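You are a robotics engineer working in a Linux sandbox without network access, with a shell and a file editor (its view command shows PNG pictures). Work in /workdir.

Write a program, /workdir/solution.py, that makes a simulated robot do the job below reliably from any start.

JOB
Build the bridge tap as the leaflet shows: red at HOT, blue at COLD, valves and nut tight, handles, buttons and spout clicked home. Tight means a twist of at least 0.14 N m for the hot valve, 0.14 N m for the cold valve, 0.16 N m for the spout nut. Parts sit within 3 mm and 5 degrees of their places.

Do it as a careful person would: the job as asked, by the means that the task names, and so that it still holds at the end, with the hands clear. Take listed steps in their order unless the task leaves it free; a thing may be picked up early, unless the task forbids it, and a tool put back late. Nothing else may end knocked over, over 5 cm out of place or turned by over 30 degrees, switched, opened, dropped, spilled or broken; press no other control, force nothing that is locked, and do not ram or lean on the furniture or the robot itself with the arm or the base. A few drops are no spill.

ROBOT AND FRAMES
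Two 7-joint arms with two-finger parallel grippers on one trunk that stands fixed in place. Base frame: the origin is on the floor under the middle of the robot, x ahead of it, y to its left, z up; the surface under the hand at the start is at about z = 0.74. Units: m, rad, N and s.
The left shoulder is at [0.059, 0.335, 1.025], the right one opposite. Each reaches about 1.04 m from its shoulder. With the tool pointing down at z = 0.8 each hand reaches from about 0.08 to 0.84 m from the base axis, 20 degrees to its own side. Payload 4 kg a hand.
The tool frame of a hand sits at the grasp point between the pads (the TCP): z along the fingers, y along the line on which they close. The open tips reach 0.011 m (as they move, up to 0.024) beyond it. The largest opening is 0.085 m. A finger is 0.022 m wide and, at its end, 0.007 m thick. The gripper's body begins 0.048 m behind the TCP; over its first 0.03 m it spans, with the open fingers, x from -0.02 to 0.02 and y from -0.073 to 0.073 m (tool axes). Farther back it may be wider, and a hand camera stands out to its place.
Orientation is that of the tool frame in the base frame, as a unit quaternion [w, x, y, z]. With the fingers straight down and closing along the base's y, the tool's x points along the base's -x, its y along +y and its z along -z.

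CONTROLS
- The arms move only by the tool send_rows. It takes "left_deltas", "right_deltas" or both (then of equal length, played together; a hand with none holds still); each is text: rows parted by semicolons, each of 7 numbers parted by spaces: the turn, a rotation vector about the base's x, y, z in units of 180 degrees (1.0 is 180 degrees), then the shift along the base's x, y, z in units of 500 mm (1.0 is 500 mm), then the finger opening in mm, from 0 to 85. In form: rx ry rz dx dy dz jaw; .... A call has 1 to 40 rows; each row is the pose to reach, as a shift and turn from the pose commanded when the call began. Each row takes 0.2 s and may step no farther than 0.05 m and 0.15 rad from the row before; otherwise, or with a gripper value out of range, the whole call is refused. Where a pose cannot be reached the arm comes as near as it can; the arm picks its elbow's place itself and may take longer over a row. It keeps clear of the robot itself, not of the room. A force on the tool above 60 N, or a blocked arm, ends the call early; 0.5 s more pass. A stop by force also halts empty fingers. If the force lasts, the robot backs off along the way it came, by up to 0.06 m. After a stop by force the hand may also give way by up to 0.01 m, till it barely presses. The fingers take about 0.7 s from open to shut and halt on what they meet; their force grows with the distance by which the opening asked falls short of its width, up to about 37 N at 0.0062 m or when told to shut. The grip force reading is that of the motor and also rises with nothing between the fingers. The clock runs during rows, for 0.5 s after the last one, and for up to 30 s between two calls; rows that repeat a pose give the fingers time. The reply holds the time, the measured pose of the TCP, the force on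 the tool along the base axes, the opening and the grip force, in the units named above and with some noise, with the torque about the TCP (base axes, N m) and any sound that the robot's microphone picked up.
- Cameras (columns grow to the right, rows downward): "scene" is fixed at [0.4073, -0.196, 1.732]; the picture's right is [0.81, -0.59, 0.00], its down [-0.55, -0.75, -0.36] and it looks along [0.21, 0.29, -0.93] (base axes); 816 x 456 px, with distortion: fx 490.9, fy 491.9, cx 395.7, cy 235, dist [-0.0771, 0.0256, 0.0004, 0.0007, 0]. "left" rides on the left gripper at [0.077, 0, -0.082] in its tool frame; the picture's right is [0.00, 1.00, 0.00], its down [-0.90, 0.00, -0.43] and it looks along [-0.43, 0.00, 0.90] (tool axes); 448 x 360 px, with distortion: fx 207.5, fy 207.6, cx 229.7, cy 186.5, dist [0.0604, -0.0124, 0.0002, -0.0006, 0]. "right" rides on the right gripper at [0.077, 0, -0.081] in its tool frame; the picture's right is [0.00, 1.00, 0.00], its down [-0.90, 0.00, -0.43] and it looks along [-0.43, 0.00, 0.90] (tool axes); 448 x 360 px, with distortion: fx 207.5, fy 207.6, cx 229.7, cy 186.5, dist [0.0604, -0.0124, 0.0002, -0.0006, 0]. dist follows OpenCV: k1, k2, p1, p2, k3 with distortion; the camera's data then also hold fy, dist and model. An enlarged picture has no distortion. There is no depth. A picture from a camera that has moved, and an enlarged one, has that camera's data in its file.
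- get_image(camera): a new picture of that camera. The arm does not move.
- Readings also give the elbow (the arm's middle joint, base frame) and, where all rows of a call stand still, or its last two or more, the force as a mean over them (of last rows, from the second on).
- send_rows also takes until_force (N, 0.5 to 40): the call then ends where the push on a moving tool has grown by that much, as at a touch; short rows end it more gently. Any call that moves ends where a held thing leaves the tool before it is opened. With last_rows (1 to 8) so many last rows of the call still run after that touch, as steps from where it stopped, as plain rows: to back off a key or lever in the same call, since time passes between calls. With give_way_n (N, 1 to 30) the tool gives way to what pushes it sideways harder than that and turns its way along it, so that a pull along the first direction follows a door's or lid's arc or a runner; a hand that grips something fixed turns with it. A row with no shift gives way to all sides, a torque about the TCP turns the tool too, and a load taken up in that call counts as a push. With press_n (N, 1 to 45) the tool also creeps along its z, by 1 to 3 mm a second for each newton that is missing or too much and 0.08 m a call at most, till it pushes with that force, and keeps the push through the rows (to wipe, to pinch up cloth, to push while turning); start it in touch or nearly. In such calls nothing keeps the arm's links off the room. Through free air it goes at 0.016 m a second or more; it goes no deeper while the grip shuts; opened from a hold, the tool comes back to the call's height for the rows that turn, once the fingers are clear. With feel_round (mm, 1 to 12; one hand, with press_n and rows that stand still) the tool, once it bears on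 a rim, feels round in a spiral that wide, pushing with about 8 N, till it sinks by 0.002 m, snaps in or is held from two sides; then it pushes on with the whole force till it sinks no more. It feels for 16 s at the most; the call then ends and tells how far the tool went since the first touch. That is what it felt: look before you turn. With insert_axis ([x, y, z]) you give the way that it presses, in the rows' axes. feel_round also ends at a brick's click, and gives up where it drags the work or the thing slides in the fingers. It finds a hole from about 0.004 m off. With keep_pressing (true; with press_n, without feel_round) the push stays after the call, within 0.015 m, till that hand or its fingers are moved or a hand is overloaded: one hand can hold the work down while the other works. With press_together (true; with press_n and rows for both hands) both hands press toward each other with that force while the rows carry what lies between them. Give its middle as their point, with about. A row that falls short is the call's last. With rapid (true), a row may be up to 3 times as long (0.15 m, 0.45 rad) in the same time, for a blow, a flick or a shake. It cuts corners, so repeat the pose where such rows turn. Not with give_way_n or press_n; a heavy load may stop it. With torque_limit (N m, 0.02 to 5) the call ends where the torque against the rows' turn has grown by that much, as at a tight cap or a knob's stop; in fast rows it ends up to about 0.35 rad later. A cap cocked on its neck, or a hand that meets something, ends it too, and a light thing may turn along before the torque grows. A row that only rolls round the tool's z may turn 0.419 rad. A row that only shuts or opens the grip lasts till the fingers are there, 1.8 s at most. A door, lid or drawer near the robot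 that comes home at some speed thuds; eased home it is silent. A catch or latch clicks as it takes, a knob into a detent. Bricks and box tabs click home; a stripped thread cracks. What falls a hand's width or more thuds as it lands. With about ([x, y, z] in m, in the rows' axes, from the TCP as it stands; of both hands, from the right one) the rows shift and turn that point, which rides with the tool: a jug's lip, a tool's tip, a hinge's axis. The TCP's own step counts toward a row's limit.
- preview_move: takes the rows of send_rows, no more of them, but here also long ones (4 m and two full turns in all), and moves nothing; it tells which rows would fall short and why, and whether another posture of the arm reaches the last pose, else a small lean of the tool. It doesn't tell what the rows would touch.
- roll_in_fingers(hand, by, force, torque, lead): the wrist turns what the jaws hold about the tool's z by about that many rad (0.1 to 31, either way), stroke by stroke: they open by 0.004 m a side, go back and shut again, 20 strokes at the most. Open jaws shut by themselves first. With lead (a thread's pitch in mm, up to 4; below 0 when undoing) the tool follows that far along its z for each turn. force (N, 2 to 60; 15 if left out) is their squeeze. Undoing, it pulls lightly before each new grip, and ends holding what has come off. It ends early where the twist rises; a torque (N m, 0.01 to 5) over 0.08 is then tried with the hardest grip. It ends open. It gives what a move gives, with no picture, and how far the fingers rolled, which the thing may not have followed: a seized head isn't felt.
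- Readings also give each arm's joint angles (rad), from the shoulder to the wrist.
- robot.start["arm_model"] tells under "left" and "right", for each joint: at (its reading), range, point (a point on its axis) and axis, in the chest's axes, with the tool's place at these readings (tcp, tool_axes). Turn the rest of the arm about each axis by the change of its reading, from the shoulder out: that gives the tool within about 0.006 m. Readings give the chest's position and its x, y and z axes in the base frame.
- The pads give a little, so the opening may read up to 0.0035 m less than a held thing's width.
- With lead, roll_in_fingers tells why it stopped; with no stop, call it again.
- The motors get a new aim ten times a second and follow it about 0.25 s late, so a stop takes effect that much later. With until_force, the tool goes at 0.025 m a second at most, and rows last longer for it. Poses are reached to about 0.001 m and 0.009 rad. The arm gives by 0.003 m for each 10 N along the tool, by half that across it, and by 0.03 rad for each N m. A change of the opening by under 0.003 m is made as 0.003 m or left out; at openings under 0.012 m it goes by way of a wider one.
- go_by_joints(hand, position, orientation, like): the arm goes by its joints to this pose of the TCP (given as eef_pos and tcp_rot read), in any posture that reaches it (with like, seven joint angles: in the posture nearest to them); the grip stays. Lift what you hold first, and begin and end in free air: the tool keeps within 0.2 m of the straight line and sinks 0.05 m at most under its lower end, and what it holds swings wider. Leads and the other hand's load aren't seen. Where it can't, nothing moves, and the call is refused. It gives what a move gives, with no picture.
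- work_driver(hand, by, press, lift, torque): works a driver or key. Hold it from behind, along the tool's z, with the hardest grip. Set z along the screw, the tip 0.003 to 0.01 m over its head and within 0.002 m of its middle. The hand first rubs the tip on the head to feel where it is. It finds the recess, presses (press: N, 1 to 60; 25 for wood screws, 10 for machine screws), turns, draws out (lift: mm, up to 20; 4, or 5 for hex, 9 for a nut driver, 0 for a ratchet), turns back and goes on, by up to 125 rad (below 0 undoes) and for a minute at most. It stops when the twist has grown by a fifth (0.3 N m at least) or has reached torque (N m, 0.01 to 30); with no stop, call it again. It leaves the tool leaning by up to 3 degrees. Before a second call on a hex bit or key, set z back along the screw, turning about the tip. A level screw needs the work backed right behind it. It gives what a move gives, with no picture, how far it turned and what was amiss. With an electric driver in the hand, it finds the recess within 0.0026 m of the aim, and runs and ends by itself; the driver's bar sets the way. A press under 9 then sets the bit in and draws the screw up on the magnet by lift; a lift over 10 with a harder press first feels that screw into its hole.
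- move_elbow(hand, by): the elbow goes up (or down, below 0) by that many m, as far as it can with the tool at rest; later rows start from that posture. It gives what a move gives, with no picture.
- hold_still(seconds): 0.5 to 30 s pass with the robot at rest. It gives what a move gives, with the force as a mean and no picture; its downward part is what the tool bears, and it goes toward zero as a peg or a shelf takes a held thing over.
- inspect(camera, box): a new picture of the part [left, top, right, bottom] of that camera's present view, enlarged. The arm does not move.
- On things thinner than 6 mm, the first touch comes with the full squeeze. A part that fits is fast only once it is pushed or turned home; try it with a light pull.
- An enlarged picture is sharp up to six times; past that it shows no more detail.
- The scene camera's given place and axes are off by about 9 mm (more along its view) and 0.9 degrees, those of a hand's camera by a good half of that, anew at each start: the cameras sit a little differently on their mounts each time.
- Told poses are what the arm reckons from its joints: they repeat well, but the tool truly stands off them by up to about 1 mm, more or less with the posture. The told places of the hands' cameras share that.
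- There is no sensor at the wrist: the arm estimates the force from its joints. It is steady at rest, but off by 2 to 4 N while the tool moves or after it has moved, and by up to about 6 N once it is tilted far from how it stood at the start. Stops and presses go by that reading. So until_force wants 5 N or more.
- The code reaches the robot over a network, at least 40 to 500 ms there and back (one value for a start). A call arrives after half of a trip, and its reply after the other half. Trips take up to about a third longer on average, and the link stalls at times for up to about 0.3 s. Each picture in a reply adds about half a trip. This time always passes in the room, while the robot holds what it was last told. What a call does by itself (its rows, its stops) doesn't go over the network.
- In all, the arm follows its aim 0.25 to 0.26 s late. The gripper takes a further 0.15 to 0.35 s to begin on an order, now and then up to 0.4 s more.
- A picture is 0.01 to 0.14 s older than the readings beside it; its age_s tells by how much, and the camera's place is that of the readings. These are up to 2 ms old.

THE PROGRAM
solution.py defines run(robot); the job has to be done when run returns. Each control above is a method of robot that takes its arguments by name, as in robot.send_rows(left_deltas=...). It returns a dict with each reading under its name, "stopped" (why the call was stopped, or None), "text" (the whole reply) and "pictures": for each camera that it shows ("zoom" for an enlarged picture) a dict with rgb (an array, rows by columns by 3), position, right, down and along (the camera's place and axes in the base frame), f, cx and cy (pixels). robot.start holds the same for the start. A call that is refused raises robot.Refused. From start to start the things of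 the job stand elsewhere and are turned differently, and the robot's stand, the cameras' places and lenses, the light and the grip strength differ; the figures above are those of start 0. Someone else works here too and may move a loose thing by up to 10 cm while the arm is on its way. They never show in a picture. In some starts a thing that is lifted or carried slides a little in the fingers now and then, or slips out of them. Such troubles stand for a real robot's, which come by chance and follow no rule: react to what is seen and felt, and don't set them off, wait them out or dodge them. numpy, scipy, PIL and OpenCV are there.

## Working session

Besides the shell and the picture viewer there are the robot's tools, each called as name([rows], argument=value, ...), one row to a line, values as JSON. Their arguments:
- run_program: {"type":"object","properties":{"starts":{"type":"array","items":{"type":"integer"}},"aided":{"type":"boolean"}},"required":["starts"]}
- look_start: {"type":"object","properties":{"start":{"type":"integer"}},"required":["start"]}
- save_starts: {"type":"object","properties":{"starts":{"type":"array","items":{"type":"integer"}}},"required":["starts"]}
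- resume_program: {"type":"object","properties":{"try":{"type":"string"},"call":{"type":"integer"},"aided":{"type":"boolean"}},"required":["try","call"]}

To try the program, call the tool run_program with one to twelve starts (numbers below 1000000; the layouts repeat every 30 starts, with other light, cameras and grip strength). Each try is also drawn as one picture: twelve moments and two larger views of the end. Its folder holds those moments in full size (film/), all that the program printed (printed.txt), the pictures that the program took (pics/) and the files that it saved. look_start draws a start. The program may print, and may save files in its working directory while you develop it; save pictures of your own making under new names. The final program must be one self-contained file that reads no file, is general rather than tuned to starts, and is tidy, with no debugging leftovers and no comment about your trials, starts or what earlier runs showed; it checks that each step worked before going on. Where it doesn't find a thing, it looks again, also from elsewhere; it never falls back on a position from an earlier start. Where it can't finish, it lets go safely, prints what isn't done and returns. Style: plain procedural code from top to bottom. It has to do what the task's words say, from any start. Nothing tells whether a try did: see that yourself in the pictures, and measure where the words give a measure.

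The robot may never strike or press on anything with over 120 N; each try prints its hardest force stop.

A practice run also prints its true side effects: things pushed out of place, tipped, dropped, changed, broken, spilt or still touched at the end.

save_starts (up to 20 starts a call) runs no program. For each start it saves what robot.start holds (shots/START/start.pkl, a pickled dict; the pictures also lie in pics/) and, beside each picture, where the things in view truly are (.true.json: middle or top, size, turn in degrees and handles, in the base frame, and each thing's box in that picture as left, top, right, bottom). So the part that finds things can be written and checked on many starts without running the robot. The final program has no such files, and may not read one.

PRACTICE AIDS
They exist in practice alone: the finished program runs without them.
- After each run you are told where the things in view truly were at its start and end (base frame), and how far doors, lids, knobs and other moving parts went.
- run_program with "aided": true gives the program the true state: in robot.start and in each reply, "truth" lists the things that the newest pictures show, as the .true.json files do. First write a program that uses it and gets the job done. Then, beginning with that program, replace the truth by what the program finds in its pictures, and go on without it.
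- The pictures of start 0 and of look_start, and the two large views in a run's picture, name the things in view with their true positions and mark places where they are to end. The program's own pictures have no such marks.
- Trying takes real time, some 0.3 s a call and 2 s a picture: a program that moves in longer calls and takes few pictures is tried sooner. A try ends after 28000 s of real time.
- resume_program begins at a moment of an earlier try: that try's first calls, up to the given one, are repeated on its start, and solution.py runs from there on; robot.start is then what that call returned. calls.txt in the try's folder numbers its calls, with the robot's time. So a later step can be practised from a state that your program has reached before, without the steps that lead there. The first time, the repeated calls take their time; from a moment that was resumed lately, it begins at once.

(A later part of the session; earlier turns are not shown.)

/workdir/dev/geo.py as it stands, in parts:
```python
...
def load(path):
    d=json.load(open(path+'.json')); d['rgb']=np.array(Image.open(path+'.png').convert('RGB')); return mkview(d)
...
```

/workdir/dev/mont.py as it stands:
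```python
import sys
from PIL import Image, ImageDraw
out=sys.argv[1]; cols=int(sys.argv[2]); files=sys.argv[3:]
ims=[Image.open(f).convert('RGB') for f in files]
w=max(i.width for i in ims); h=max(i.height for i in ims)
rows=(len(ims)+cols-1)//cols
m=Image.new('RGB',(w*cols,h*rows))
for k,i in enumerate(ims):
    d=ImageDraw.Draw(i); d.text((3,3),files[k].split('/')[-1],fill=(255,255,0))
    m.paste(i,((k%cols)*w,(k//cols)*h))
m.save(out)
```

View /workdir/start0/pics/000_scene.png

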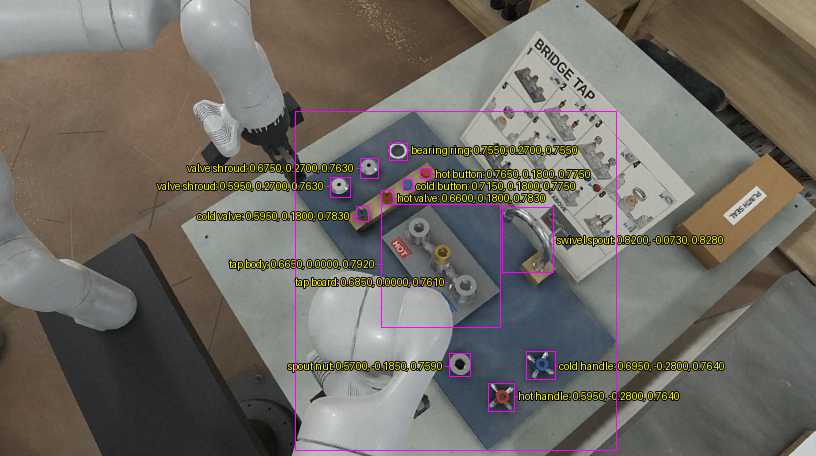

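```bash
cd /workdir && cat solution.py | sed -n 50,140p; ls shots/5/pics; cat shots/5/pics/000_scene.true.json | head -c 5000; ls runs/005_start5/pics | head -80; cat runs/005_start5/calls.txt | head -60
```

```text
def T(r,*names):
    print('    truth',[(t['name'],t['centre'],t['yaw'],t['tilt']) for t in r['truth'] if t['name'] in names])
def fine(robot,h,p,R,jaw=None):
    r=move(robot,h,p,R,jaw)
    return move(robot,h,p,R,jaw)
def inhand(robot,h,d=0.02,rad=0.035):
    p,R=pose(h); zoom(robot,h,p+R@[0,0,d],rad,'inhand')
def carry(robot,h,name,src,zg,dst,zh,opening,R=DOWN,R2=None,up=0.90):
    if R2 is None: R2=R
    move(robot,h,[src[0],src[1],zg+0.04],R,opening)
    r=fine(robot,h,[src[0],src[1],zg],R); brief(h,r,name+' at')
    r=rows(robot,h,[0,0,0],[0,0,0],0); brief(h,r,'grip'); T(r,name)
    r=rows(robot,h,[0,0,0.02],[0,0,0],step=0.01)
    r=move(robot,h,[src[0]-0.04,src[1]*0.9,up],R); brief(h,r,'lift'); T(r,name)
    inhand(robot,h)
    move(robot,h,[dst[0],dst[1],up],R2)
    r=fine(robot,h,[dst[0],dst[1],zh],R2); brief(h,r,'over'); T(r,name,'tap body')
def push(robot,h,name,n,hold=12):
    r=rows(robot,h,[0,0,0],[0,0,0],hold=hold,press_n=n); brief(h,r,'press %g'%n); T(r,name)
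def leave(robot,h,name,opening):
    r=rows(robot,h,[0,0,0],[0,0,0],opening); brief(h,r,'open')
    r=rows(robot,h,[-0.0,0,0.05],[0,0,0]); T(r,name,'tap body')
def run_old(robot):
    init(robot); h='left'
    rows(robot,h,[0,0,0],[0,0,0],42)
    rows(robot,h,[0,0,0.06],[0,0,0])
    move(robot,h,[0.55,0.10,0.88],DOWN)
    for w in (42,23):
        move(robot,h,[0.55,0.10,0.782],DOWN,w)
        r=rows(robot,h,[0,0,0],[0,0,0],hold=12,press_n=7); brief(h,r,'touch %d'%w)
    move(robot,h,[0.55,0.10,0.88],DOWN)
    move(robot,h,[0.596,0.27,0.88],DOWN)
    carry(robot,h,'valve shroud',[0.596,0.27],0.778,[0.6672,0.0745],0.882,56)
    push(robot,h,'valve shroud',7,22); inhand(robot,h); leave(robot,h,'valve shroud',56)
    move(robot,h,[0.70,0.2,0.89],DOWN)
    carry(robot,h,'bearing ring',[0.756,0.27],0.776,[0.6672,-0.0006],0.865,56,up=0.875)
    push(robot,h,'bearing ring',7,16); inhand(robot,h); leave(robot,h,'bearing ring',56)
    move(robot,h,[0.45,0.3,1.0],DOWN)
    h='right'
    move(robot,h,[0.57,-0.185,0.9],DOWN)
    carry(robot,h,'spout nut',[0.571,-0.1845],0.778,[0.667,0.0002],0.867,56,up=0.875)
    push(robot,h,'spout nut',7); inhand(robot,h)
    for k in range(8):
        r=rows(robot,h,[0,0,0],[0,0,-4.2],rstep=0.4,press_n=6,torque_limit=0.5); brief(h,r,'turn'); T(r,'spout nut','tap body')
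        if r['stopped']: break
        z=pose(h)[0][2]
        r=move(robot,h,[0.667,0.0002,z],None,50)
        r=rows(robot,h,[0,0,0],[0,0,4.2],rstep=0.4); brief(h,r,'back')
        r=move(robot,h,[0.667,0.0002,z],DOWN)
        r=rows(robot,h,[0,0,0],[0,0,0],0); brief(h,r,'grip')
    inhand(robot,h)
    leave(robot,h,'spout nut',56)
    save()
def steps(robot,h,name,dz,n,fmax):
    for k in range(n):
        r=rows(robot,h,[0,0,-dz],[0,0,0]); 
        ex={k:v for k,v in r.items() if not k.startswith(('left_','right_','chest')) and k not in ('text','pictures','truth','clock') and 'joints allow' not in k and v is not None}
        print('   ',r[h+'_eef_pos'],r[h+'_force'],[(t['centre'],t['yaw'],t['tilt']) for t in r['truth'] if t['name']==name],ex)
        if r[h+'_force'][2]>fmax: break
def run(robot):
    init(robot); h='right'
    move(robot,h,[0.57,-0.185,0.9],DOWN)
    carry(robot,h,'spout nut',[0.570,-0.1855],0.778,[0.667,0.0002],0.864,56,up=0.875)
    steps(robot,h,'spout nut',0.002,10,8); inhand(robot,h)
    for k in range(8):
        r=rows(robot,h,[0,0,-0.001],[0,0,-4.2],rstep=0.4,torque_limit=0.5); brief(h,r,'turn'); T(r,'spout nut','tap body')
        if r['stopped']: break
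        r=rows(robot,h,[0,0,0],[0,0,0],50)
        r=rows(robot,h,[0,0,0],[0,0,4.2],rstep=0.4); brief(h,r,'back')
        r=rows(robot,h,[0,0,0],[0,0,0],0)
    for k in range(8):
        r=rows(robot,h,[0,0,0],[0,0,-0.02]); print(r[h+'_wrist_torque'],r[h+'_tcp_rot'],end=' '); T(r,'spout nut','tap body')
        if r[h+'_wrist_torque'][2]>0.7: break
    inhand(robot,h)
    leave(robot,h,'spout nut',56)
    R=ori(0.5,0.2); off=R@[0,0,0.0195]
    move(robot,h,[0.58,-0.25,0.92],R)
    carry(robot,h,'hot handle',np.array([0.596,-0.2795])-off[:2],0.7735-off[2],np.array([0.667,0.0748])-off[:2],0.879-off[2],38,R,up=0.91)
    steps(robot,h,'hot handle',0.002,18,45); inhand(robot,h)
    leave(robot,h,'hot handle',38)
    move(robot,h,[0.55,-0.25,1.0],DOWN)
    h='left'
    R=ori(-0.2,0.1); off=R@[0,0,0.0205]
    move(robot,h,[0.70,0.2,0.90],R)
    carry(robot,h,'hot button',np.array([0.7662,0.1796])-off[:2],0.779-off[2],np.array([0.6672,0.0742])-off[:2],0.881-off[2],36,R,up=0.915)
    steps(robot,h,'hot button',0.002,14,45); inhand(robot,h)
    leave(robot,h,'hot button',36)
    move(robot,h,[0.45,0.3,1.0],DOWN)
    save()
000_left.json
000_left.png
000_left.true.json
000_right.json
000_right.png
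000_right.true.json
000_scene.json
000_scene.png
000_scene.true.json
{"time_s": 0.0, "things": [{"name": "valve shroud", "centre": [0.595, 0.27, 0.763], "size": [0.041, 0.041, 0.024], "yaw": -90.0, "tilt": 0, "foot_top_z": [0.751, 0.775], "box": [304, 251, 326, 273]}, {"name": "valve shroud", "centre": [0.675, 0.27, 0.763], "size": [0.041, 0.041, 0.024], "yaw": -90.0, "tilt": 0, "foot_top_z": [0.751, 0.775], "box": [303, 212, 324, 234]}, {"name": "bearing ring", "centre": [0.755, 0.27, 0.755], "size": [0.042, 0.042, 0.008], "yaw": -90.0, "tilt": 0, "foot_top_z": [0.751, 0.759], "box": [303, 177, 323, 197]}, {"name": "hot valve", "centre": [0.66, 0.18, 0.783], "size": [0.027, 0.023, 0.06], "yaw": -90.0, "tilt": 0, "foot_top_z": [0.753, 0.813], "box": [350, 218, 363, 232]}, {"name": "hot handle", "centre": [0.595, -0.28, 0.764], "size": [0.058, 0.058, 0.026], "yaw": -90.0, "tilt": 0, "foot_top_z": [0.751, 0.777]}, {"name": "hot button", "centre": [0.765, 0.18, 0.775], "size": [0.022, 0.022, 0.016], "yaw": -90.0, "tilt": 0, "foot_top_z": [0.767, 0.783], "box": [349, 170, 360, 182]}, {"name": "cold valve", "centre": [0.595, 0.18, 0.783], "size": [0.027, 0.023, 0.06], "yaw": -90.0, "tilt": 0, "foot_top_z": [0.753, 0.813], "box": [352, 251, 365, 265]}, {"name": "cold handle", "centre": [0.695, -0.28, 0.764], "size": [0.058, 0.058, 0.026], "yaw": -70.0, "tilt": 0, "foot_top_z": [0.751, 0.777], "box": [564, 183, 591, 209]}, {"name": "cold button", "centre": [0.715, 0.18, 0.775], "size": [0.022, 0.022, 0.016], "yaw": -90.0, "tilt": 0, "foot_top_z": [0.767, 0.783], "box": [350, 194, 361, 205]}, {"name": "spout nut", "centre": [0.57, -0.185, 0.759], "size": [0.041, 0.041, 0.016], "yaw": -90.0, "tilt": 0, "foot_top_z": [0.751, 0.767], "box": [529, 248, 549, 258]}, {"name": "swivel spout",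 "centre": [0.82, -0.074, 0.828], "size": [0.025, 0.134, 0.155], "yaw": 180.0, "tilt": 2, "foot_top_z": [0.748, 0.908], "box": [444, 114, 511, 146]}, {"name": "tap body", "centre": [0.665, 0.0, 0.792], "size": [0.24, 0.13, 0.083], "yaw": -90.0, "tilt": 0, "foot_top_z": [0.751, 0.834], "box": [385, 184, 506, 255]}, {"name": "tap board", "centre": [0.685, 0.0, 0.761], "size": [0.68, 0.34, 0.042], "yaw": -90.0, "tilt": 0, "foot_top_z": [0.74, 0.782], "box": [279, 124, 606, 303]}]}000_left.json
000_left.png
000_right.json
000_right.png
000_scene.json
000_scene.png
002_zoom.json
002_zoom.png
005_zoom.json
005_zoom.png
007_zoom.json
007_zoom.png
010_zoom.json
010_zoom.png
012_zoom.json
012_zoom.png
014_zoom.json
014_zoom.png
017_zoom.json
017_zoom.png
019_zoom.json
019_zoom.png
023_zoom.json
023_zoom.png
025_zoom.json
025_zoom.png
028_zoom.json
028_zoom.png
031_zoom.json
031_zoom.png
032_zoom.json
032_zoom.png
034_zoom.json
034_zoom.png
036_right.json
036_right.png
1 2.0 s send_rows
2 2.3 s inspect
3 5.5 s send_rows
4 5.7 s inspect
5 8.4 s send_rows
6 8.6 s inspect
7 11.2 s send_rows
8 11.4 s inspect
9 13.0 s send_rows
10 13.2 s inspect
11 15.4 s send_rows
12 15.6 s inspect
13 18.3 s send_rows
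14 18.5 s inspect
15 20.1 s send_rows
16 20.3 s inspect
17 23.1 s send_rows
18 26.9 s send_rows
19 27.2 s inspect
20 30.6 s send_rows
21 30.9 s inspect
22 33.2 s send_rows
23 33.5 s inspect
24 35.7 s send_rows
25 37.9 s send_rows
26 38.1 s inspect
27 38.5 s inspect
28 39.0 s inspect
29 41.6 s send_rows
30 41.9 s get_image
31 43.3 s hold_still
32 43.6 s preview_move
33 43.8 s preview_move
```

```bash
cd /workdir && python3 dev/mont.py pics/m1.png 4 runs/005_start5/pics/0{05,07,10,12,14,17,19,23,25,28,31,32}_zoom.png && echo ok
```

```text
ok
```

View /workdir/pics/m1.png

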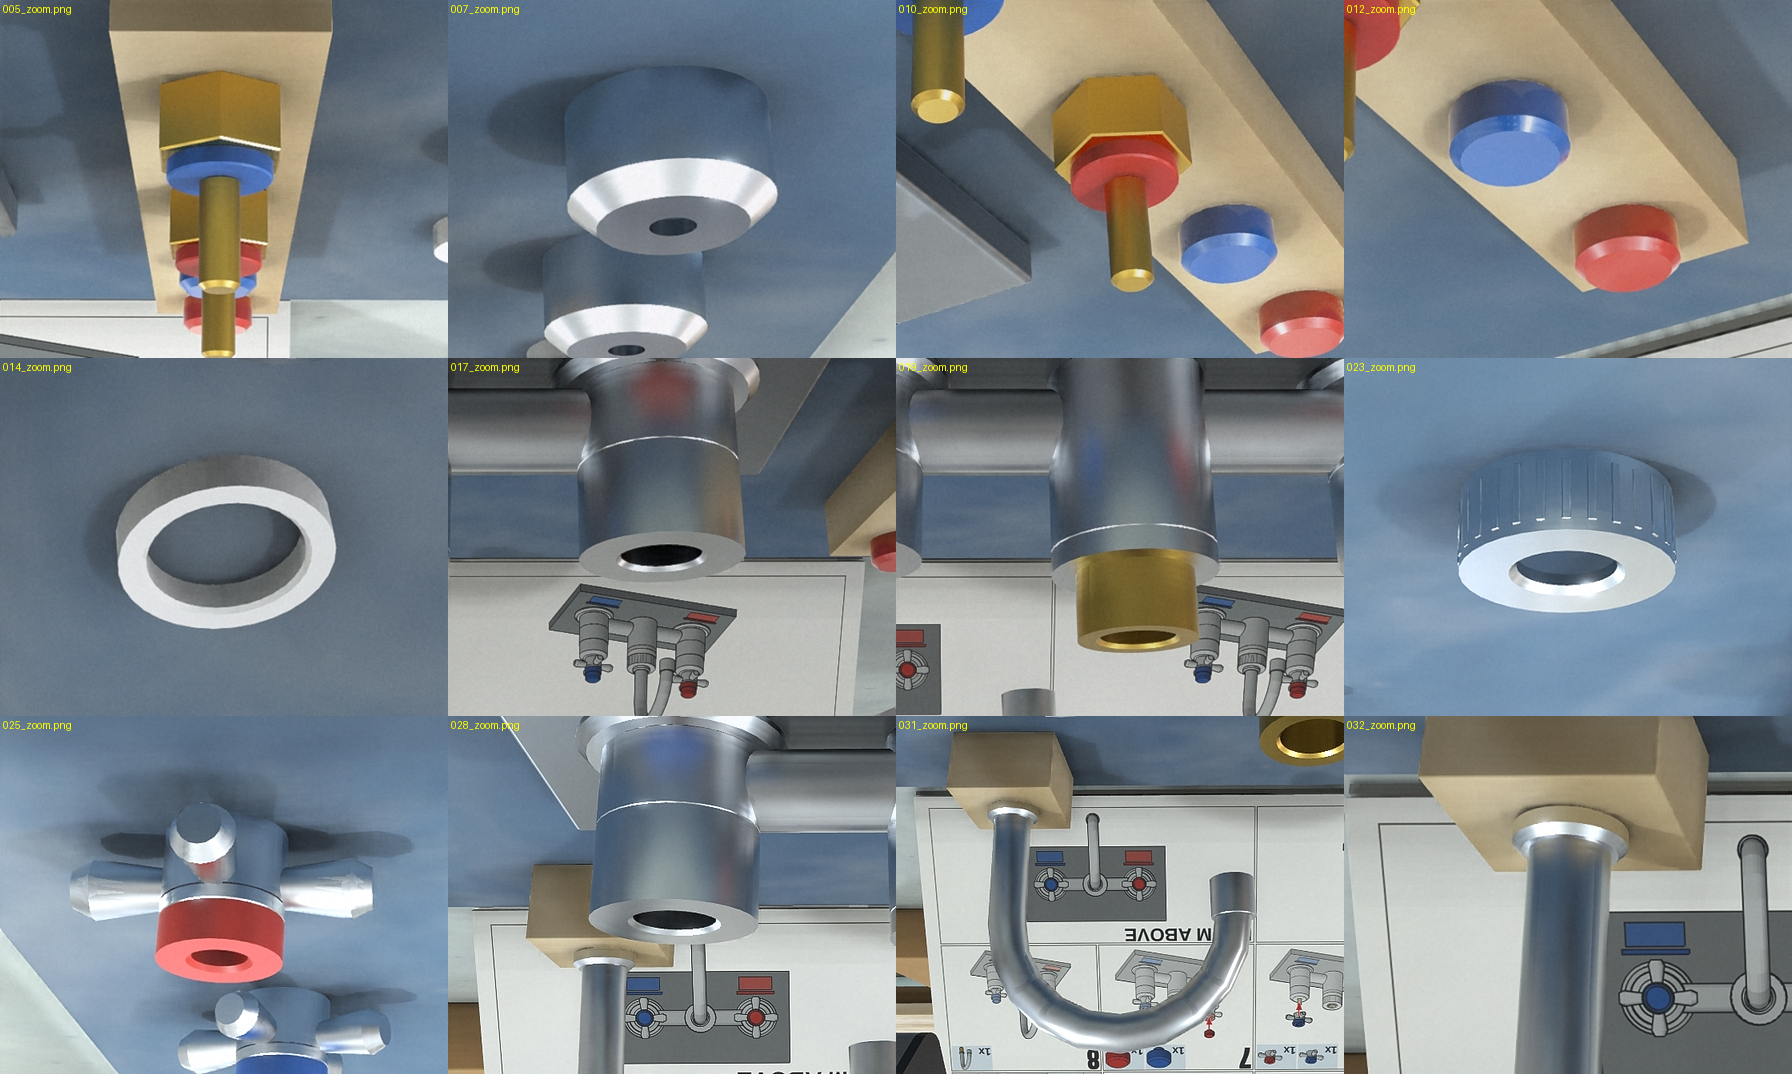

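```bash
cd /workdir && python3 -c "
import pickle,numpy as np
s=pickle.load(open('shots/5/start.pkl','rb'))
print([k for k in s])
for h in ('left','right'):
    m=s['arm_model'][h]
    print(h,m if not isinstance(m,dict) else {k:v for k,v in m.items()})
for i in range(0,30,3):
    s=pickle.load(open(f'shots/{i}/start.pkl','rb'))
    print(i,s['left_eef_pos'],s['left_tcp_rot'],s['left_joint angles'],s['right_eef_pos'],s['right_joint angles'],s['chest position'])
"; cut -c1-260 runs/011_start5/printed.txt | head -70
```

```text
['stopped', 'text', 'clock', 'left_eef_pos', 'left_tcp_rot', 'left_force', 'left_wrist_torque', 'left_grip_width', 'left_grip_force', 'left_joint angles', 'left_elbow', 'right_eef_pos', 'right_tcp_rot', 'right_force', 'right_wrist_torque', 'right_grip_width', 'right_grip_force', 'right_joint angles', 'right_elbow', 'chest position', 'chest axes', 'pictures', 'arm_model']
left {'at': [-0.5997, 0.51627, -1.25192, 1.42262, 0.49166, 1.54339, 2.52357], 'range': [[-3.05433, 3.05433], [-2.19911, 2.19911], [-3.05433, 3.05433], [0.03491, 2.53073], [-3.05433, 3.05433], [-2.04204, 2.04204], [-3.05433, 3.05433]], 'point': [[0.06, 0.33, -0.1284], [0.057, 0.3344, 0.0], [0.1391, 0.3983, 0.183], [0.2216, 0.4523, 0.3689], [0.3878, 0.3264, 0.3667], [0.4738, 0.2646, 0.3641], [0.4744, 0.2646, 0.1967]], 'axis': [[0.0, 0.0, -1.0], [-0.5643, 0.8256, 0.0], [0.4076, 0.2786, 0.8696], [0.5048, 0.7248, -0.4688], [0.8128, -0.5821, -0.0247], [0.5823, 0.8129, 0.0036], [0.0043, 0.0014, -1.0]], 'slides': [False, False, False, False, False, False, False], 'tcp': [0.475, 0.2648, 0.0546], 'tool_axes': [[-1.0, 0.0036, -0.0042], [0.0036, 1.0, 0.0014], [0.0043, 0.0014, -1.0]]}
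right {'at': [0.0089, 0.54646, -0.63862, 1.29154, 0.31957, 1.40464, 2.51345], 'range': [[-3.05433, 3.05433], [-2.19911, 2.19911], [-3.05433, 3.05433], [0.03491, 2.53073], [-3.05433, 3.05433], [-2.04204, 2.04204], [-3.05433, 3.05433]], 'point': [[0.06, -0.33, -0.1284], [0.06, -0.3354, 0.0], [0.1694, -0.3408, 0.1797], [0.2755, -0.3347, 0.3615], [0.4384, -0.2087, 0.3289], [0.5228, -0.1472, 0.3114], [0.5227, -0.1471, 0.1439]], 'axis': [[0.0, 0.0, 1.0], [-0.0089, 1.0, 0.0], [-0.5197, -0.0046, -0.8544], [-0.5163, 0.7984, 0.3097], [-0.7976, -0.58, 0.1656], [-0.5882, 0.8088, -0.0002], [0.0001, 0.0002, 1.0]], 'slides': [False, False, False, False, False, False, False], 'tcp': [0.5227, -0.1471, 0.0019], 'tool_axes': [[-1.0, -0.0006, 0.0001], [-0.0006, 1.0, -0.0002], [-0.0001, -0.0002, -1.0]]}
0 [0.4911, 0.2329, 1.0463] [0.0, 0.0, 1.0, 0.0] [-0.234, 0.405, -0.679, 1.443, 0.255, 1.382, 2.688] [0.4396, -0.1323, 1.0623] [-0.016, 0.37, -0.717, 1.447, 0.241, 1.417, 2.433] [-0.0001, -0.0001, 1.0249]
3 [0.4457, 0.3119, 1.0851] [0.001, 0.0, 1.0, 0.0] [-0.824, 0.438, -1.311, 1.508, 0.424, 1.517, 2.656] [0.5164, -0.1693, 1.0369] [-0.127, 0.55, -0.808, 1.316, 0.391, 1.436, 2.484] [0.0, -0.0, 1.0247]
6 [0.5093, 0.3205, 1.0717] [0.0, 0.001, 1.0, 0.0] [-0.686, 0.677, -1.389, 1.342, 0.667, 1.637, 2.541] [0.4323, -0.1549, 1.0703] [-0.101, 0.332, -0.756, 1.477, 0.227, 1.426, 2.482] [-0.0001, -0.0, 1.0251]
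9 [0.4486, 0.3069, 1.0825] [0.001, 0.0, 1.0, 0.0] [-0.831, 0.562, -1.492, 1.504, 0.56, 1.583, 2.503] [0.4515, -0.0853, 1.0965] [0.363, 0.377, -0.302, 1.244, 0.108, 1.534, 2.494] [-0.0, -0.0001, 1.0247]
12 [0.4781, 0.2594, 1.0396] [0.001, 0.0, 1.0, 0.0] [2.438, -0.799, 1.478, 1.567, 0.798, 1.639, 2.211] [0.4518, -0.0861, 1.1179] [0.368, 0.377, -0.3, 1.178, 0.11, 1.602, 2.496] [-0.0001, 0.0, 1.0248]
15 [0.4505, 0.3041, 1.0436] [0.001, 0.001, 1.0, 0.001] [-0.819, 0.67, -1.562, 1.602, 0.674, 1.541, 2.377] [0.436, -0.1468, 1.1137] [0.049, 0.3, -0.572, 1.335, 0.161, 1.553, 2.538] [-0.0001, -0.0, 1.0248]
18 [0.4542, 0.2989, 1.084] [0.001, 0.0, 1.0, 0.0] [-0.787, 0.555, -1.454, 1.482, 0.55, 1.583, 2.503] [0.4368, -0.1443, 1.1047] [0.028, 0.311, -0.611, 1.356, 0.176, 1.527, 2.517] [-0.0001, -0.0002, 1.0249]
21 [0.5195, 0.3515, 1.0673] [0.001, 0.0, 1.0, 0.001] [0.632, 0.517, 1.154, 1.374, -0.469, 1.543, -2.66] [0.4473, -0.1061, 1.0737] [0.234, 0.361, -0.429, 1.36, 0.148, 1.452, 2.485] [0.0002, -0.0001, 1.0249]
24 [0.4685, 0.2757, 1.0224] [0.0, -0.001, 1.0, 0.0] [-0.675, 0.609, -1.344, 1.588, 0.599, 1.428, 2.421] [0.4337, -0.1515, 1.0948] [-0.066, 0.318, -0.721, 1.401, 0.208, 1.499, 2.498] [0.0001, -0.0001, 1.0248]
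27 [0.4689, 0.274, 1.0618] [0.0, -0.002, 1.0, 0.0] [-0.391, 0.332, -0.735, 1.497, 0.223, 1.398, 2.784] [0.4479, -0.1039, 1.1104] [0.26, 0.356, -0.408, 1.244, 0.138, 1.567, 2.494] [-0.0001, -0.0002, 1.0247]
spout nut at 377.2 right [0.5691, -0.1858, 0.778] [0.0, 0.0, 1.0, 0.0] F [-1.0, -1.2, 0.2] T [0.03, -0.12, 0.16] w 0.0559 0.1 q [-0.211, 1.054, -0.932, 1.517, 0.929, 1.059, 2.185] {}
grip 379.0 right [0.5693, -0.1858, 0.7782] [0.0, 0.0, 1.0, 0.0] F [-1.1, -1.2, 0.2] T [0.03, -0.13, 0.16] w 0.0 31.3 q [-0.211, 1.054, -0.932, 1.515, 0.929, 1.059, 2.185] {}
    truth [('spout nut', [0.724, 0.005, 0.771], 63.0, 180)]
lift 381.7 right [0.5295, -0.1666, 0.8748] [0.001, 0.0, 1.0, -0.001] F [-0.5, -0.3, -0.4] T [0.01, -0.14, -0.09] w 0.0 30.8 q [-0.234, 0.878, -1.052, 1.56, 0.808, 1.187, 2.161] {}
    truth [('spout nut', [0.724, 0.005, 0.771], 63.0, 180)]
over 386.3 right [0.6665, -0.0002, 0.8643] [0.0, 0.0, 1.0, 0.004] F [-0.8, -1.0, 1.1] T [0.08, -0.2, 0.14] w 0.0 31.1 q [0.309, 1.222, -0.911, 0.559, 0.831, 1.55, 2.402] {}
    truth [('spout nut', [0.724, 0.005, 0.771], 63.0, 180), ('tap body', [0.666, 0.0, 0.792], -90.0, 0)]
    [0.6663, -0.0004, 0.8617] [-1.0, 0.3, 1.5] [([0.724, 0.005, 0.771], 63.0, 180)] {}
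    [0.6665, -0.0, 0.8607] [-0.8, -0.7, 1.0] [([0.724, 0.005, 0.771], 63.0, 180)] {}
    [0.6665, -0.0, 0.8583] [-0.5, -0.8, 1.6] [([0.724, 0.005, 0.771], 63.0, 180)] {}
    [0.6665, 0.0003, 0.8579] [-1.2, -0.3, 4.0] [([0.724, 0.005, 0.771], 63.0, 180)] {}
    [0.6665, 0.0004, 0.8579] [-2.3, -1.0, 6.4] [([0.724, 0.005, 0.771], 63.0, 180)] {}
    [0.6665, 0.0003, 0.8579] [-3.0, -1.5, 8.8] [([0.724, 0.005, 0.771], 63.0, 180)] {}
turn 397.3 right [0.6681, 0.0007, 0.8579] [-0.002, 0.864, -0.504, -0.001] F [1.3, 0.7, 7.1] T [-0.27, -0.08, 0.05] w 0.0 32.2 q [0.656, 1.157, 0.675, 0.586, -0.616, 1.51, -1.358] {}
    truth [('spout nut', [0.724, 0.005, 0.771], 63.0, 180), ('tap body', [0.666, 0.0, 0.792], -90.0, 0)]
back 404.1 right [0.6664, -0.0002, 0.8515] [-0.001, 0.001, 1.0, 0.004] F [-0.4, -1.1, 0.3] T [0.01, 0.05, -0.06] w 0.05 0.1 q [0.298, 1.237, -0.929, 0.579, 0.85, 1.531, 2.386] {}
turn 407.6 right [0.6659, -0.0004, 0.8513] [-0.001, 0.17, 0.985, 0.002] F [-1.3, -2.4, 0.9] T [-0.04, 0.02, -0.1] w 0.0296 41.1 q [0.346, 1.187, -0.653, 0.583, 0.597, 1.478, 2.114] {'stopped': 'stopped in row 2 (right hand): the torque grew by the amount asked
    truth [('spout nut', [0.724, 0.005, 0.771], 63.0, 180), ('tap body', [0.666, 0.0, 0.792], -90.0, 0)]
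[0.07, -0.13, 0.48] [-0.001, 0.169, 0.986, 0.002]     truth [('spout nut', [0.724, 0.005, 0.771], 63.0, 180), ('tap body', [0.666, 0.0, 0.792], -90.0, 0)]
[0.06, -0.01, 0.72] [-0.001, 0.179, 0.984, 0.001]     truth [('spout nut', [0.724, 0.005, 0.771], 63.0, 180), ('tap body', [0.666, 0.0, 0.792], -90.0, 0)]
open 411.6 right [0.6666, -0.0001, 0.8513] [-0.002, 0.189, 0.982, 0.001] F [-1.1, -0.3, 0.6] T [-0.19, -0.05, -0.18] w 0.0564 0.0 q [0.349, 1.19, -0.648, 0.572, 0.592, 1.484, 2.079] {}
    truth [('spout nut', [0.724, 0.005, 0.771], 63.0, 180), ('tap body', [0.666, 0.0, 0.792], -90.0, 0)]
hot handle at 420.1 right [0.5924, -0.2814, 0.7926] [0.096, -0.247, 0.964, 0.025] F [-0.6, -1.3, 0.8] T [0.05, 0.12, -0.02] w 0.0384 0.0 q [-0.461, 0.923, -0.846, 1.703, 0.913, 0.73, 2.861] {}
grip 421.9 right [0.5925, -0.2811, 0.7931] [0.099, -0.243, 0.965, 0.025] F [-0.9, 0.6, 1.5] T [-0.32, 0.01, -0.04] w 0.024 41.7 q [-0.459, 0.918, -0.841, 1.71, 0.918, 0.719, 2.847] {}
    truth [('hot handle', [0.595, -0.28, 0.764], -90.0, 1)]
lift 424.6 right [0.5522, -0.2526, 0.91] [0.097, -0.247, 0.964, 0.027] F [-0.3, -0.7, -1.6] T [0.02, 0.03, -0.07] w 0.024 42.0 q [-0.531, 0.707, -1.035, 1.721, 0.721, 0.918, 2.901] {}
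    truth [('hot handle', [0.555, -0.252, 0.881], -90.0, 1)]
over 429.7 right [0.6642, 0.0738, 0.898] [0.098, -0.247, 0.964, 0.024] F [-1.9, -0.9, -0.4] T [-0.02, 0.02, -0.05] w 0.024 41.9 q [0.377, 1.11, -0.815, 0.709, 0.789, 1.323, 2.761] {}
    truth [('hot handle', [0.667, 0.074, 0.869], -88.0, 0), ('tap body', [0.666, 0.0, 0.792], -90.0, 0)]
    [0.6642, 0.0735, 0.8962] [-2.4, -0.6, -0.2] [([0.667, 0.074, 0.867], -88.0, 0)] {}
    [0.6644, 0.0735, 0.8937] [-1.3, -0.3, -1.1] [([0.667, 0.074, 0.865], -88.0, 0)] {}
    [0.6632, 0.0738, 0.8921] [-1.6, -0.4, -2.3] [([0.666, 0.075, 0.863], -88.0, 0)] {}
    [0.6636, 0.0737, 0.8895] [-1.2, -1.0, -1.9] [([0.666, 0.074, 0.86], -88.0, 0)] {}
    [0.6633, 0.0737, 0.8882] [-0.9, -0.8, -1.2] [([0.666, 0.074, 0.859], -88.0, 0)] {}
    [0.6638, 0.0736, 0.8861] [-0.9, -0.6, -1.2] [([0.666, 0.075, 0.857], -88.0, 0)] {}
    [0.6637, 0.074, 0.8842] [-0.5, -0.1, -1.5] [([0.666, 0.075, 0.855], -88.0, 0)] {}
    [0.6638, 0.074, 0.8817] [0.1, 0.6, -0.3] [([0.666, 0.075, 0.853], -88.0, 0)] {}
    [0.6638, 0.074, 0.8816] [-0.7, 0.0, 2.6] [([0.666, 0.075, 0.853], -88.0, 0)] {}
    [0.6638, 0.074, 0.8816] [-1.0, -0.2, 3.9] [([0.666, 0.075, 0.853], -88.0, 0)] {}
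    [0.6637, 0.074, 0.8815] [-1.6, -0.7, 6.1] [([0.666, 0.075, 0.853], -88.0, 0)] {}
    [0.6637, 0.074, 0.8815] [-2.4, -1.2, 8.5] [([0.666, 0.075, 0.853], -88.0, 0)] {}
    [0.6637, 0.074, 0.8815] [-3.1, -1.7, 10.6] [([0.666, 0.075, 0.853], -88.0, 0)] {}
    [0.6637, 0.074, 0.8814] [-4.0, -2.3, 12.8] [([0.666, 0.075, 0.853], -88.0, 0)] {}
    [0.6637, 0.0741, 0.8814] [-4.8, -2.8, 15.2] [([0.666, 0.075, 0.853], -88.0, 0)] {}
    [0.6637, 0.074, 0.8813] [-4.7, -2.0, 16.9] [([0.666, 0.075, 0.853], -88.0, 0)] {}
    [0.6638, 0.0741, 0.8813] [-6.4, -4.0, 19.7] [([0.667, 0.075, 0.853], -88.0, 0)] {}
    [0.6638, 0.074, 0.8812] [-6.0, -3.4, 21.7] [([0.667, 0.075, 0.853], -88.0, 0)] {}
open 449.9 right [0.6646, 0.0737, 0.8803] [0.105, -0.246, 0.963, 0.025] F [0.2, 0.0, 0.5] T [-0.21, 0.29, -0.01] w 0.0381 0.0 q [0.356, 1.119, -0.831, 0.77, 0.822, 1.265, 2.723] {}
    truth [('hot handle', [0.666, 0.074, 0.853], -87.0, 0), ('tap body', [0.666, 0.0, 0.792], -90.0, 0)]
hot button at 461.9 left [0.7643, 0.1802, 0.7997] [0.05, 0.099, 0.994, -0.007] F [-1.0, 0.1, 0.1] T [0.07, -0.34, 0.02] w 0.036 0.1 q [0.099, 1.194, -0.393, 0.668, 0.387, 1.225, 2.991] {}
grip 463.4 left [0.7643, 0.1801, 0.7997] [0.049, 0.099, 0.994, -0.007] F [-1.0, 0.1, 0.0] T [0.06, -0.34, 0.02] w 0.0216 41.7 q [0.099, 1.194, -0.393, 0.668, 0.387, 1.225, 2.99] {}
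    truth [('hot button', [0.765, 0.179, 0.775], -90.0, 0)]
lift 466.4 left [0.7243, 0.1623, 0.916] [0.051, 0.1, 0.994, -0.003] F [0.0, -0.1, 0.4] T [-0.15, -0.1, 0.01] w 0.0216 41.8 q [0.119, 0.986, -0.414, 0.754, 0.37, 1.351, 2.937] {}
    truth [('hot button', [0.726, 0.162, 0.891], -90.0, 0)]
over 470.1 left [0.665, 0.0748, 0.9009] [0.049, 0.1, 0.994, -0.006] F [0.0, 0.6, 0.2] T [-0.23, -0.05, 0.0] w 0.0216 41.8 q [0.251, 0.915, -0.389, 0.951, 0.353, 1.236, 2.756] {}
    truth [('hot button', [0.666, 0.074, 0.876], -90.0, 0), ('tap body', [0.666, 0.0, 0.792], -90.0, 0)]
    [0.6639, 0.075, 0.8986] [-0.4, 0.1, -0.4] [([0.665, 0.074, 0.874], -90.0, 0)] {}
    [0.6642, 0.0749, 0.8966] [-0.7, 0.8, 0.8] [([0.666, 0.074, 0.872], -90.0, 0)] {}
    [0.6642, 0.075, 0.8942] [-0.9, 0.2, 0.5] [([0.665, 0.074, 0.87], -90.0, 0)] {}
    [0.6643, 0.0748, 0.8937] [-1.5, 0.9, 2.6] [([0.666, 0.074, 0.869], -90.0, 0)] {}
    [0.6646, 0.0744, 0.8936] [-1.8, 1.1, 5.2] [([0.666, 0.074, 0.869], -90.0, 0)] {}
    [0.6651, 0.0744, 0.8935] [-2.2, 0.5, 7.4] [([0.666, 0.074, 0.869], -90.0, 0)] {}
    [0.665, 0.0747, 0.8933] [-2.2, 1.5, 9.8] [([0.667, 0.074, 0.869], -90.0, 0)] {}
    [0.6651, 0.0747, 0.8932] [-3.2, 2.1, 12.3] [([0.667, 0.074, 0.869], -90.0, 0)] {}
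    [0.6651, 0.0747, 0.8931] [-4.3, 2.6, 14.9] [([0.667, 0.074, 0.869], -90.0, 0)] {}
    [0.6652, 0.0748, 0.8931] [-5.4, 3.1, 17.0] [([0.667, 0.074, 0.869], -90.0, 0)] {}
    [0.6652, 0.0748, 0.893] [-5.9, 3.4, 18.9] [([0.667, 0.074, 0.869], -90.0, 0)] {}
    [0.6653, 0.0749, 0.8929] [-7.0, 4.1, 21.5] [([0.667, 0.074, 0.869], -90.0, 1)] {}
    [0.6652, 0.0745, 0.8922] [-7.8, 4.4, 23.9] [([0.667, 0.074, 0.868], -90.0, 0)] {'heard': 'snap'}
    [0.6652, 0.0745, 0.8922] [-7.9, 4.6, 26.1] [([0.667, 0.074, 0.868], -90.0, 0)] {}
```

```bash
cd /workdir && ls runs/011_start5/film | head -20; python3 dev/mont.py pics/m1.png 2 runs/011_start5/film/* >/dev/null; python3 -c "
from PIL import Image
im=Image.open('/workdir/pics/m1.png'); print(im.size)"; cat dev/mont.py
```

```text
00_150s.png
01_168s.png
02_188s.png
03_211s.png
04_238s.png
05_268s.png
06_300s.png
07_334s.png
08_371s.png
09_412s.png
10_457s.png
11_490s.png
(1280, 2400)
import sys
from PIL import Image, ImageDraw
out=sys.argv[1]; cols=int(sys.argv[2]); files=sys.argv[3:]
ims=[Image.open(f).convert('RGB') for f in files]
w=max(i.width for i in ims); h=max(i.height for i in ims)
rows=(len(ims)+cols-1)//cols
m=Image.new('RGB',(w*cols,h*rows))
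for k,i in enumerate(ims):
    d=ImageDraw.Draw(i); d.text((3,3),files[k].split('/')[-1],fill=(255,255,0))
    m.paste(i,((k%cols)*w,(k//cols)*h))
m.save(out)
```

View /workdir/runs/011_start5/film.png

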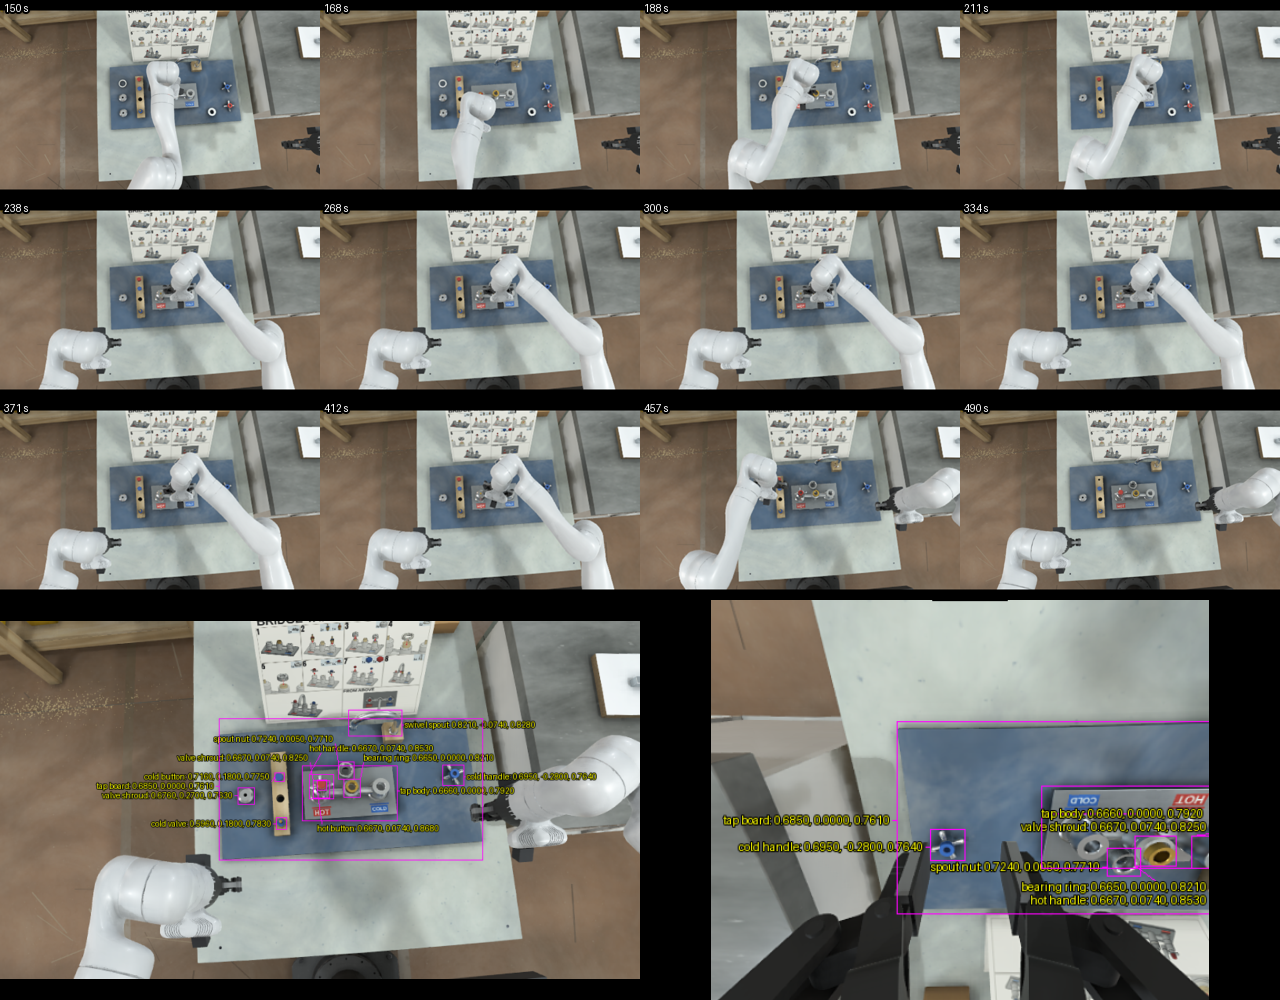

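```bash
cd /workdir && python3 -c "
import pickle,numpy as np
for i in range(30):
    s=pickle.load(open(f'shots/{i}/start.pkl','rb'))
    print(i,s['left_joint angles'],s['left_elbow'],'|',s['right_joint angles'],s['right_elbow'])
"; grep -v truth runs/007_start5/printed.txt | cut -c1-250 | head -40
```

```text
0 [-0.234, 0.405, -0.679, 1.443, 0.255, 1.382, 2.688] [0.2159, 0.3739, 1.4132] | [-0.016, 0.37, -0.717, 1.447, 0.241, 1.417, 2.433] [0.2081, -0.339, 1.419]
1 [-0.143, 0.34, -0.436, 1.56, 0.145, 1.274, 2.827] [0.196, 0.3561, 1.422] | [-0.115, 0.555, -0.805, 1.307, 0.393, 1.438, 2.478] [0.276, -0.3622, 1.385]
2 [2.21, -0.684, 1.477, 1.663, 0.679, 1.559, 2.37] [0.224, 0.5331, 1.355] | [0.007, 0.293, -0.606, 1.377, 0.166, 1.522, 2.541] [0.1781, -0.3358, 1.429]
3 [-0.824, 0.438, -1.311, 1.508, 0.424, 1.517, 2.656] [0.1702, 0.464, 1.408] | [-0.127, 0.55, -0.808, 1.316, 0.391, 1.436, 2.484] [0.2731, -0.365, 1.3858]
4 [-0.049, 0.216, -0.545, 1.473, 0.115, 1.482, 2.649] [0.1469, 0.3411, 1.4359] | [0.037, 0.382, -0.668, 1.454, 0.237, 1.386, 2.428] [0.213, -0.3309, 1.417]
5 [-0.6, 0.517, -1.251, 1.422, 0.492, 1.543, 2.524] [0.2219, 0.4521, 1.3939] | [0.009, 0.546, -0.639, 1.292, 0.319, 1.405, 2.513] [0.2751, -0.335, 1.3859]
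6 [-0.686, 0.677, -1.389, 1.342, 0.667, 1.637, 2.541] [0.2537, 0.502, 1.3572] | [-0.101, 0.332, -0.756, 1.477, 0.227, 1.426, 2.482] [0.191, -0.351, 1.4239]
7 [-0.73, 0.602, -1.304, 1.412, 0.578, 1.552, 2.608] [0.227, 0.4932, 1.375] | [0.017, 0.286, -0.586, 1.354, 0.157, 1.548, 2.552] [0.176, -0.3341, 1.429]
8 [-0.223, 0.415, -0.674, 1.464, 0.262, 1.353, 2.677] [0.2211, 0.373, 1.4111] | [-0.126, 0.518, -0.764, 1.316, 0.353, 1.443, 2.525] [0.2621, -0.363, 1.392]
9 [-0.831, 0.562, -1.492, 1.504, 0.56, 1.583, 2.503] [0.1989, 0.499, 1.384] | [0.363, 0.377, -0.302, 1.244, 0.108, 1.534, 2.494] [0.2049, -0.281, 1.4167]
10 [-0.661, 0.606, -1.335, 1.576, 0.593, 1.433, 2.423] [0.239, 0.4821, 1.3739] | [0.276, 0.391, -0.44, 1.253, 0.162, 1.531, 2.45] [0.2131, -0.2929, 1.4151]
11 [0.026, 0.187, -0.403, 1.532, 0.073, 1.438, 2.709] [0.1358, 0.3339, 1.4388] | [0.204, 0.367, -0.468, 1.367, 0.164, 1.449, 2.473] [0.2059, -0.3061, 1.4191]
12 [2.438, -0.799, 1.478, 1.567, 0.798, 1.639, 2.211] [0.294, 0.5141, 1.3231] | [0.368, 0.377, -0.3, 1.178, 0.11, 1.602, 2.496] [0.205, -0.2801, 1.417]
13 [-0.295, 0.461, -0.819, 1.457, 0.339, 1.368, 2.602] [0.2332, 0.3901, 1.4039] | [-0.087, 0.531, -0.716, 1.349, 0.346, 1.388, 2.52] [0.2679, -0.355, 1.3901]
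14 [-0.641, 0.56, -1.307, 1.499, 0.539, 1.492, 2.473] [0.2288, 0.4688, 1.3841] | [0.264, 0.382, -0.41, 1.393, 0.152, 1.396, 2.468] [0.2111, -0.296, 1.4159]
15 [-0.819, 0.67, -1.562, 1.602, 0.674, 1.541, 2.377] [0.2269, 0.525, 1.3579] | [0.049, 0.3, -0.572, 1.335, 0.161, 1.553, 2.538] [0.1811, -0.331, 1.4279]
16 [-0.164, 0.119, -0.51, 1.539, 0.058, 1.497, 2.796] [0.1051, 0.3439, 1.4432] | [-0.134, 0.543, -0.778, 1.37, 0.377, 1.381, 2.499] [0.2701, -0.3659, 1.3879]
17 [-0.398, 0.356, -0.75, 1.557, 0.248, 1.326, 2.761] [0.1889, 0.3921, 1.4211] | [-0.138, 0.534, -0.791, 1.337, 0.374, 1.421, 2.506] [0.2671, -0.3659, 1.3888]
18 [-0.787, 0.555, -1.454, 1.482, 0.55, 1.583, 2.503] [0.2051, 0.4909, 1.3861] | [0.028, 0.311, -0.611, 1.356, 0.176, 1.527, 2.517] [0.185, -0.333, 1.4259]
19 [-0.166, 0.229, -0.677, 1.511, 0.143, 1.454, 2.627] [0.149, 0.3521, 1.4361] | [-0.021, 0.555, -0.7, 1.272, 0.346, 1.433, 2.494] [0.278, -0.342, 1.3841]
20 [0.024, 0.131, -0.326, 1.557, 0.044, 1.463, 2.789] [0.1129, 0.3341, 1.4423] | [-0.08, 0.314, -0.716, 1.449, 0.202, 1.456, 2.501] [0.1852, -0.347, 1.4261]
21 [0.632, 0.517, 1.154, 1.374, -0.469, 1.543, -2.66] [0.237, 0.211, 1.3879] | [0.234, 0.361, -0.429, 1.36, 0.148, 1.452, 2.485] [0.2039, -0.302, 1.4189]
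22 [-0.691, 0.415, -1.157, 1.503, 0.38, 1.471, 2.67] [0.1809, 0.442, 1.4119] | [0.096, 0.342, -0.567, 1.381, 0.183, 1.473, 2.487] [0.198, -0.3231, 1.4219]
23 [0.035, 0.18, -0.391, 1.503, 0.068, 1.471, 2.714] [0.1328, 0.333, 1.439] | [0.01, 0.283, -0.588, 1.37, 0.157, 1.534, 2.555] [0.1741, -0.3351, 1.43]
24 [-0.675, 0.609, -1.344, 1.588, 0.599, 1.428, 2.421] [0.238, 0.4851, 1.3731] | [-0.066, 0.318, -0.721, 1.401, 0.208, 1.499, 2.498] [0.1868, -0.3451, 1.4261]
25 [-0.648, 0.646, -1.37, 1.581, 0.637, 1.442, 2.375] [0.252, 0.488, 1.3641] | [0.195, 0.347, -0.457, 1.353, 0.15, 1.477, 2.496] [0.1991, -0.3091, 1.4209]
26 [-0.347, 0.417, -0.82, 1.457, 0.304, 1.401, 2.662] [0.214, 0.394, 1.411] | [0.239, 0.361, -0.429, 1.333, 0.148, 1.478, 2.485] [0.2032, -0.3009, 1.4188]
27 [-0.391, 0.332, -0.735, 1.497, 0.223, 1.398, 2.784] [0.181, 0.387, 1.424] | [0.26, 0.356, -0.408, 1.244, 0.138, 1.567, 2.494] [0.201, -0.2991, 1.4201]
28 [-0.23, 0.431, -0.689, 1.494, 0.278, 1.316, 2.658] [0.2259, 0.3759, 1.409] | [0.096, 0.384, -0.604, 1.443, 0.218, 1.382, 2.435] [0.214, -0.322, 1.416]
29 [-0.463, 0.339, -1.152, 1.468, 0.309, 1.534, 2.463] [0.1762, 0.398, 1.4241] | [0.321, 0.368, -0.354, 1.199, 0.126, 1.595, 2.492] [0.2042, -0.2879, 1.4178]
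 6.2 left [0.6606, 0.1788, 0.8602] [0.001, 0.001, 1.0, 0.001] F [0.7, 1.1, 1.5] T [-0.25, -0.17, 0.03] w 0.0405 0.1 q [-0.103, 1.066, -0.918, 1.042, 0.794, 1.354, 2.466] {}
 8.4 left [0.6611, 0.1803, 0.802] [-0.002, 0.001, 1.0, -0.003] F [-0.5, 0.6, 1.2] T [-0.18, -0.11, 0.17] w 0.0405 0.1 q [-0.117, 1.145, -0.911, 1.094, 0.848, 1.257, 2.435] {}
grip 10.0 left [0.661, 0.1802, 0.8021] [-0.002, 0.001, 1.0, -0.003] F [-0.2, 0.4, 1.3] T [-0.22, -0.09, 0.17] w 0.0269 41.9 q [-0.117, 1.145, -0.911, 1.094, 0.848, 1.257, 2.435] {}
lift 11.8 left [0.661, 0.1803, 0.8862] [-0.002, 0.001, 1.0, -0.003] F [-0.5, 0.5, 0.4] T [-0.22, -0.09, 0.01] w 0.0269 42.3 q [-0.105, 1.045, -0.942, 1.0, 0.78, 1.412, 2.489] {}
 16.0 left [0.6665, 0.0737, 0.885] [0.002, 0.0, 1.0, 0.002] F [-1.0, -1.0, 0.3] T [-0.02, -0.09, 0.06] w 0.0269 41.7 q [0.145, 1.114, -0.89, 0.773, 0.778, 1.491, 2.421] {}
 18.4 left [0.6662, 0.0748, 0.8653] [0.002, 0.001, 1.0, 0.002] F [0.7, 0.5, -0.2] T [-0.18, 0.13, 0.17] w 0.0269 42.0 q [0.129, 1.138, -0.911, 0.808, 0.81, 1.457, 2.4] {}
down 20.2 left [0.6661, 0.0743, 0.8582] [0.001, 0.0, 1.0, 0.002] F [0.8, 0.6, 0.0] T [-0.11, 0.06, 0.06] w 0.0269 41.5 q [0.129, 1.145, -0.906, 0.815, 0.812, 1.443, 2.396] {'stopped': "stopped in row 5 (left hand): the force on the tool changed by as
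clock: 20.2
left_eef_pos: [0.6661, 0.0743, 0.8582]
left_tcp_rot: [0.001, 0.0, 1.0, 0.002]
left_force: [0.8, 0.6, 0.0]
left_wrist_torque: [-0.11, 0.06, 0.06]
left_grip_width: 0.0269
left_grip_force: 41.5
left_joint angles: [0.129, 1.145, -0.906, 0.815, 0.812, 1.443, 2.396]
left_elbow: [0.4389, 0.2891, 1.2031]
right_eef_pos: [0.4004, -0.3999, 1.0501]
right_tcp_rot: [0.0, 0.0, 1.0, 0.0]
right_force: [-0.5, 0.3, 0.3]
right_wrist_torque: [-0.04, 0.06, 0.01]
right_grip_width: 0.0852
right_grip_force: 0.0
right_joint angles: [-1.147, 0.274, -1.182, 1.709, 0.26, 1.335, 3.056]
right_elbow: [0.0958, -0.4319, 1.431]
left joints allow a turn about the tool's z of: [0.698, -5.934]
chest position: [-0.0001, -0.0001, 1.0248]
chest axes: [[1.0, 0.0, 0.0], [0.0, 1.0, 0.0], [0.0, 0.0, 1.0]]
stopped in row 5 (left hand): the force on the tool changed by as much as was asked; the commanded pose now lies on the row's line, as far along as the tool got
 21.9 left [0.6662, 0.0743, 0.8586] [0.001, 0.0, 1.0, 0.002] F [0.5, 0.7, 0.2] T [-0.12, 0.07, 0.06] w 0.0269 41.6 q [0.129, 1.145, -0.906, 0.815, 0.812, 1.445, 2.398] {}
roll 53.7 left [0.6654, 0.0748, 0.8586] [0.0, -0.143, 0.99, -0.002] F [-0.8, -0.6, -0.3] T [0.04, -0.15, 0.17] w 0.0405 0.0 q [0.199, 1.066, -0.597, 0.833, 0.525, 1.354, 2.218] {'fingers rolled': 6.004, 'strokes': 3}
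clock: 53.7
left_eef_pos: [0.6654, 0.0748, 0.8586]
left_tcp_rot: [0.0, -0.143, 0.99, -0.002]
left_force: [-0.8, -0.6, -0.3]
left_mean force: [-0.86, -0.53, -0.24]
left_wrist_torque: [0.04, -0.15, 0.17]
left_grip_width: 0.0405
left_grip_force: 0.0
left_joint angles: [0.199, 1.066, -0.597, 0.833, 0.525, 1.354, 2.218]
left_elbow: [0.4211, 0.2639, 1.2309]
```

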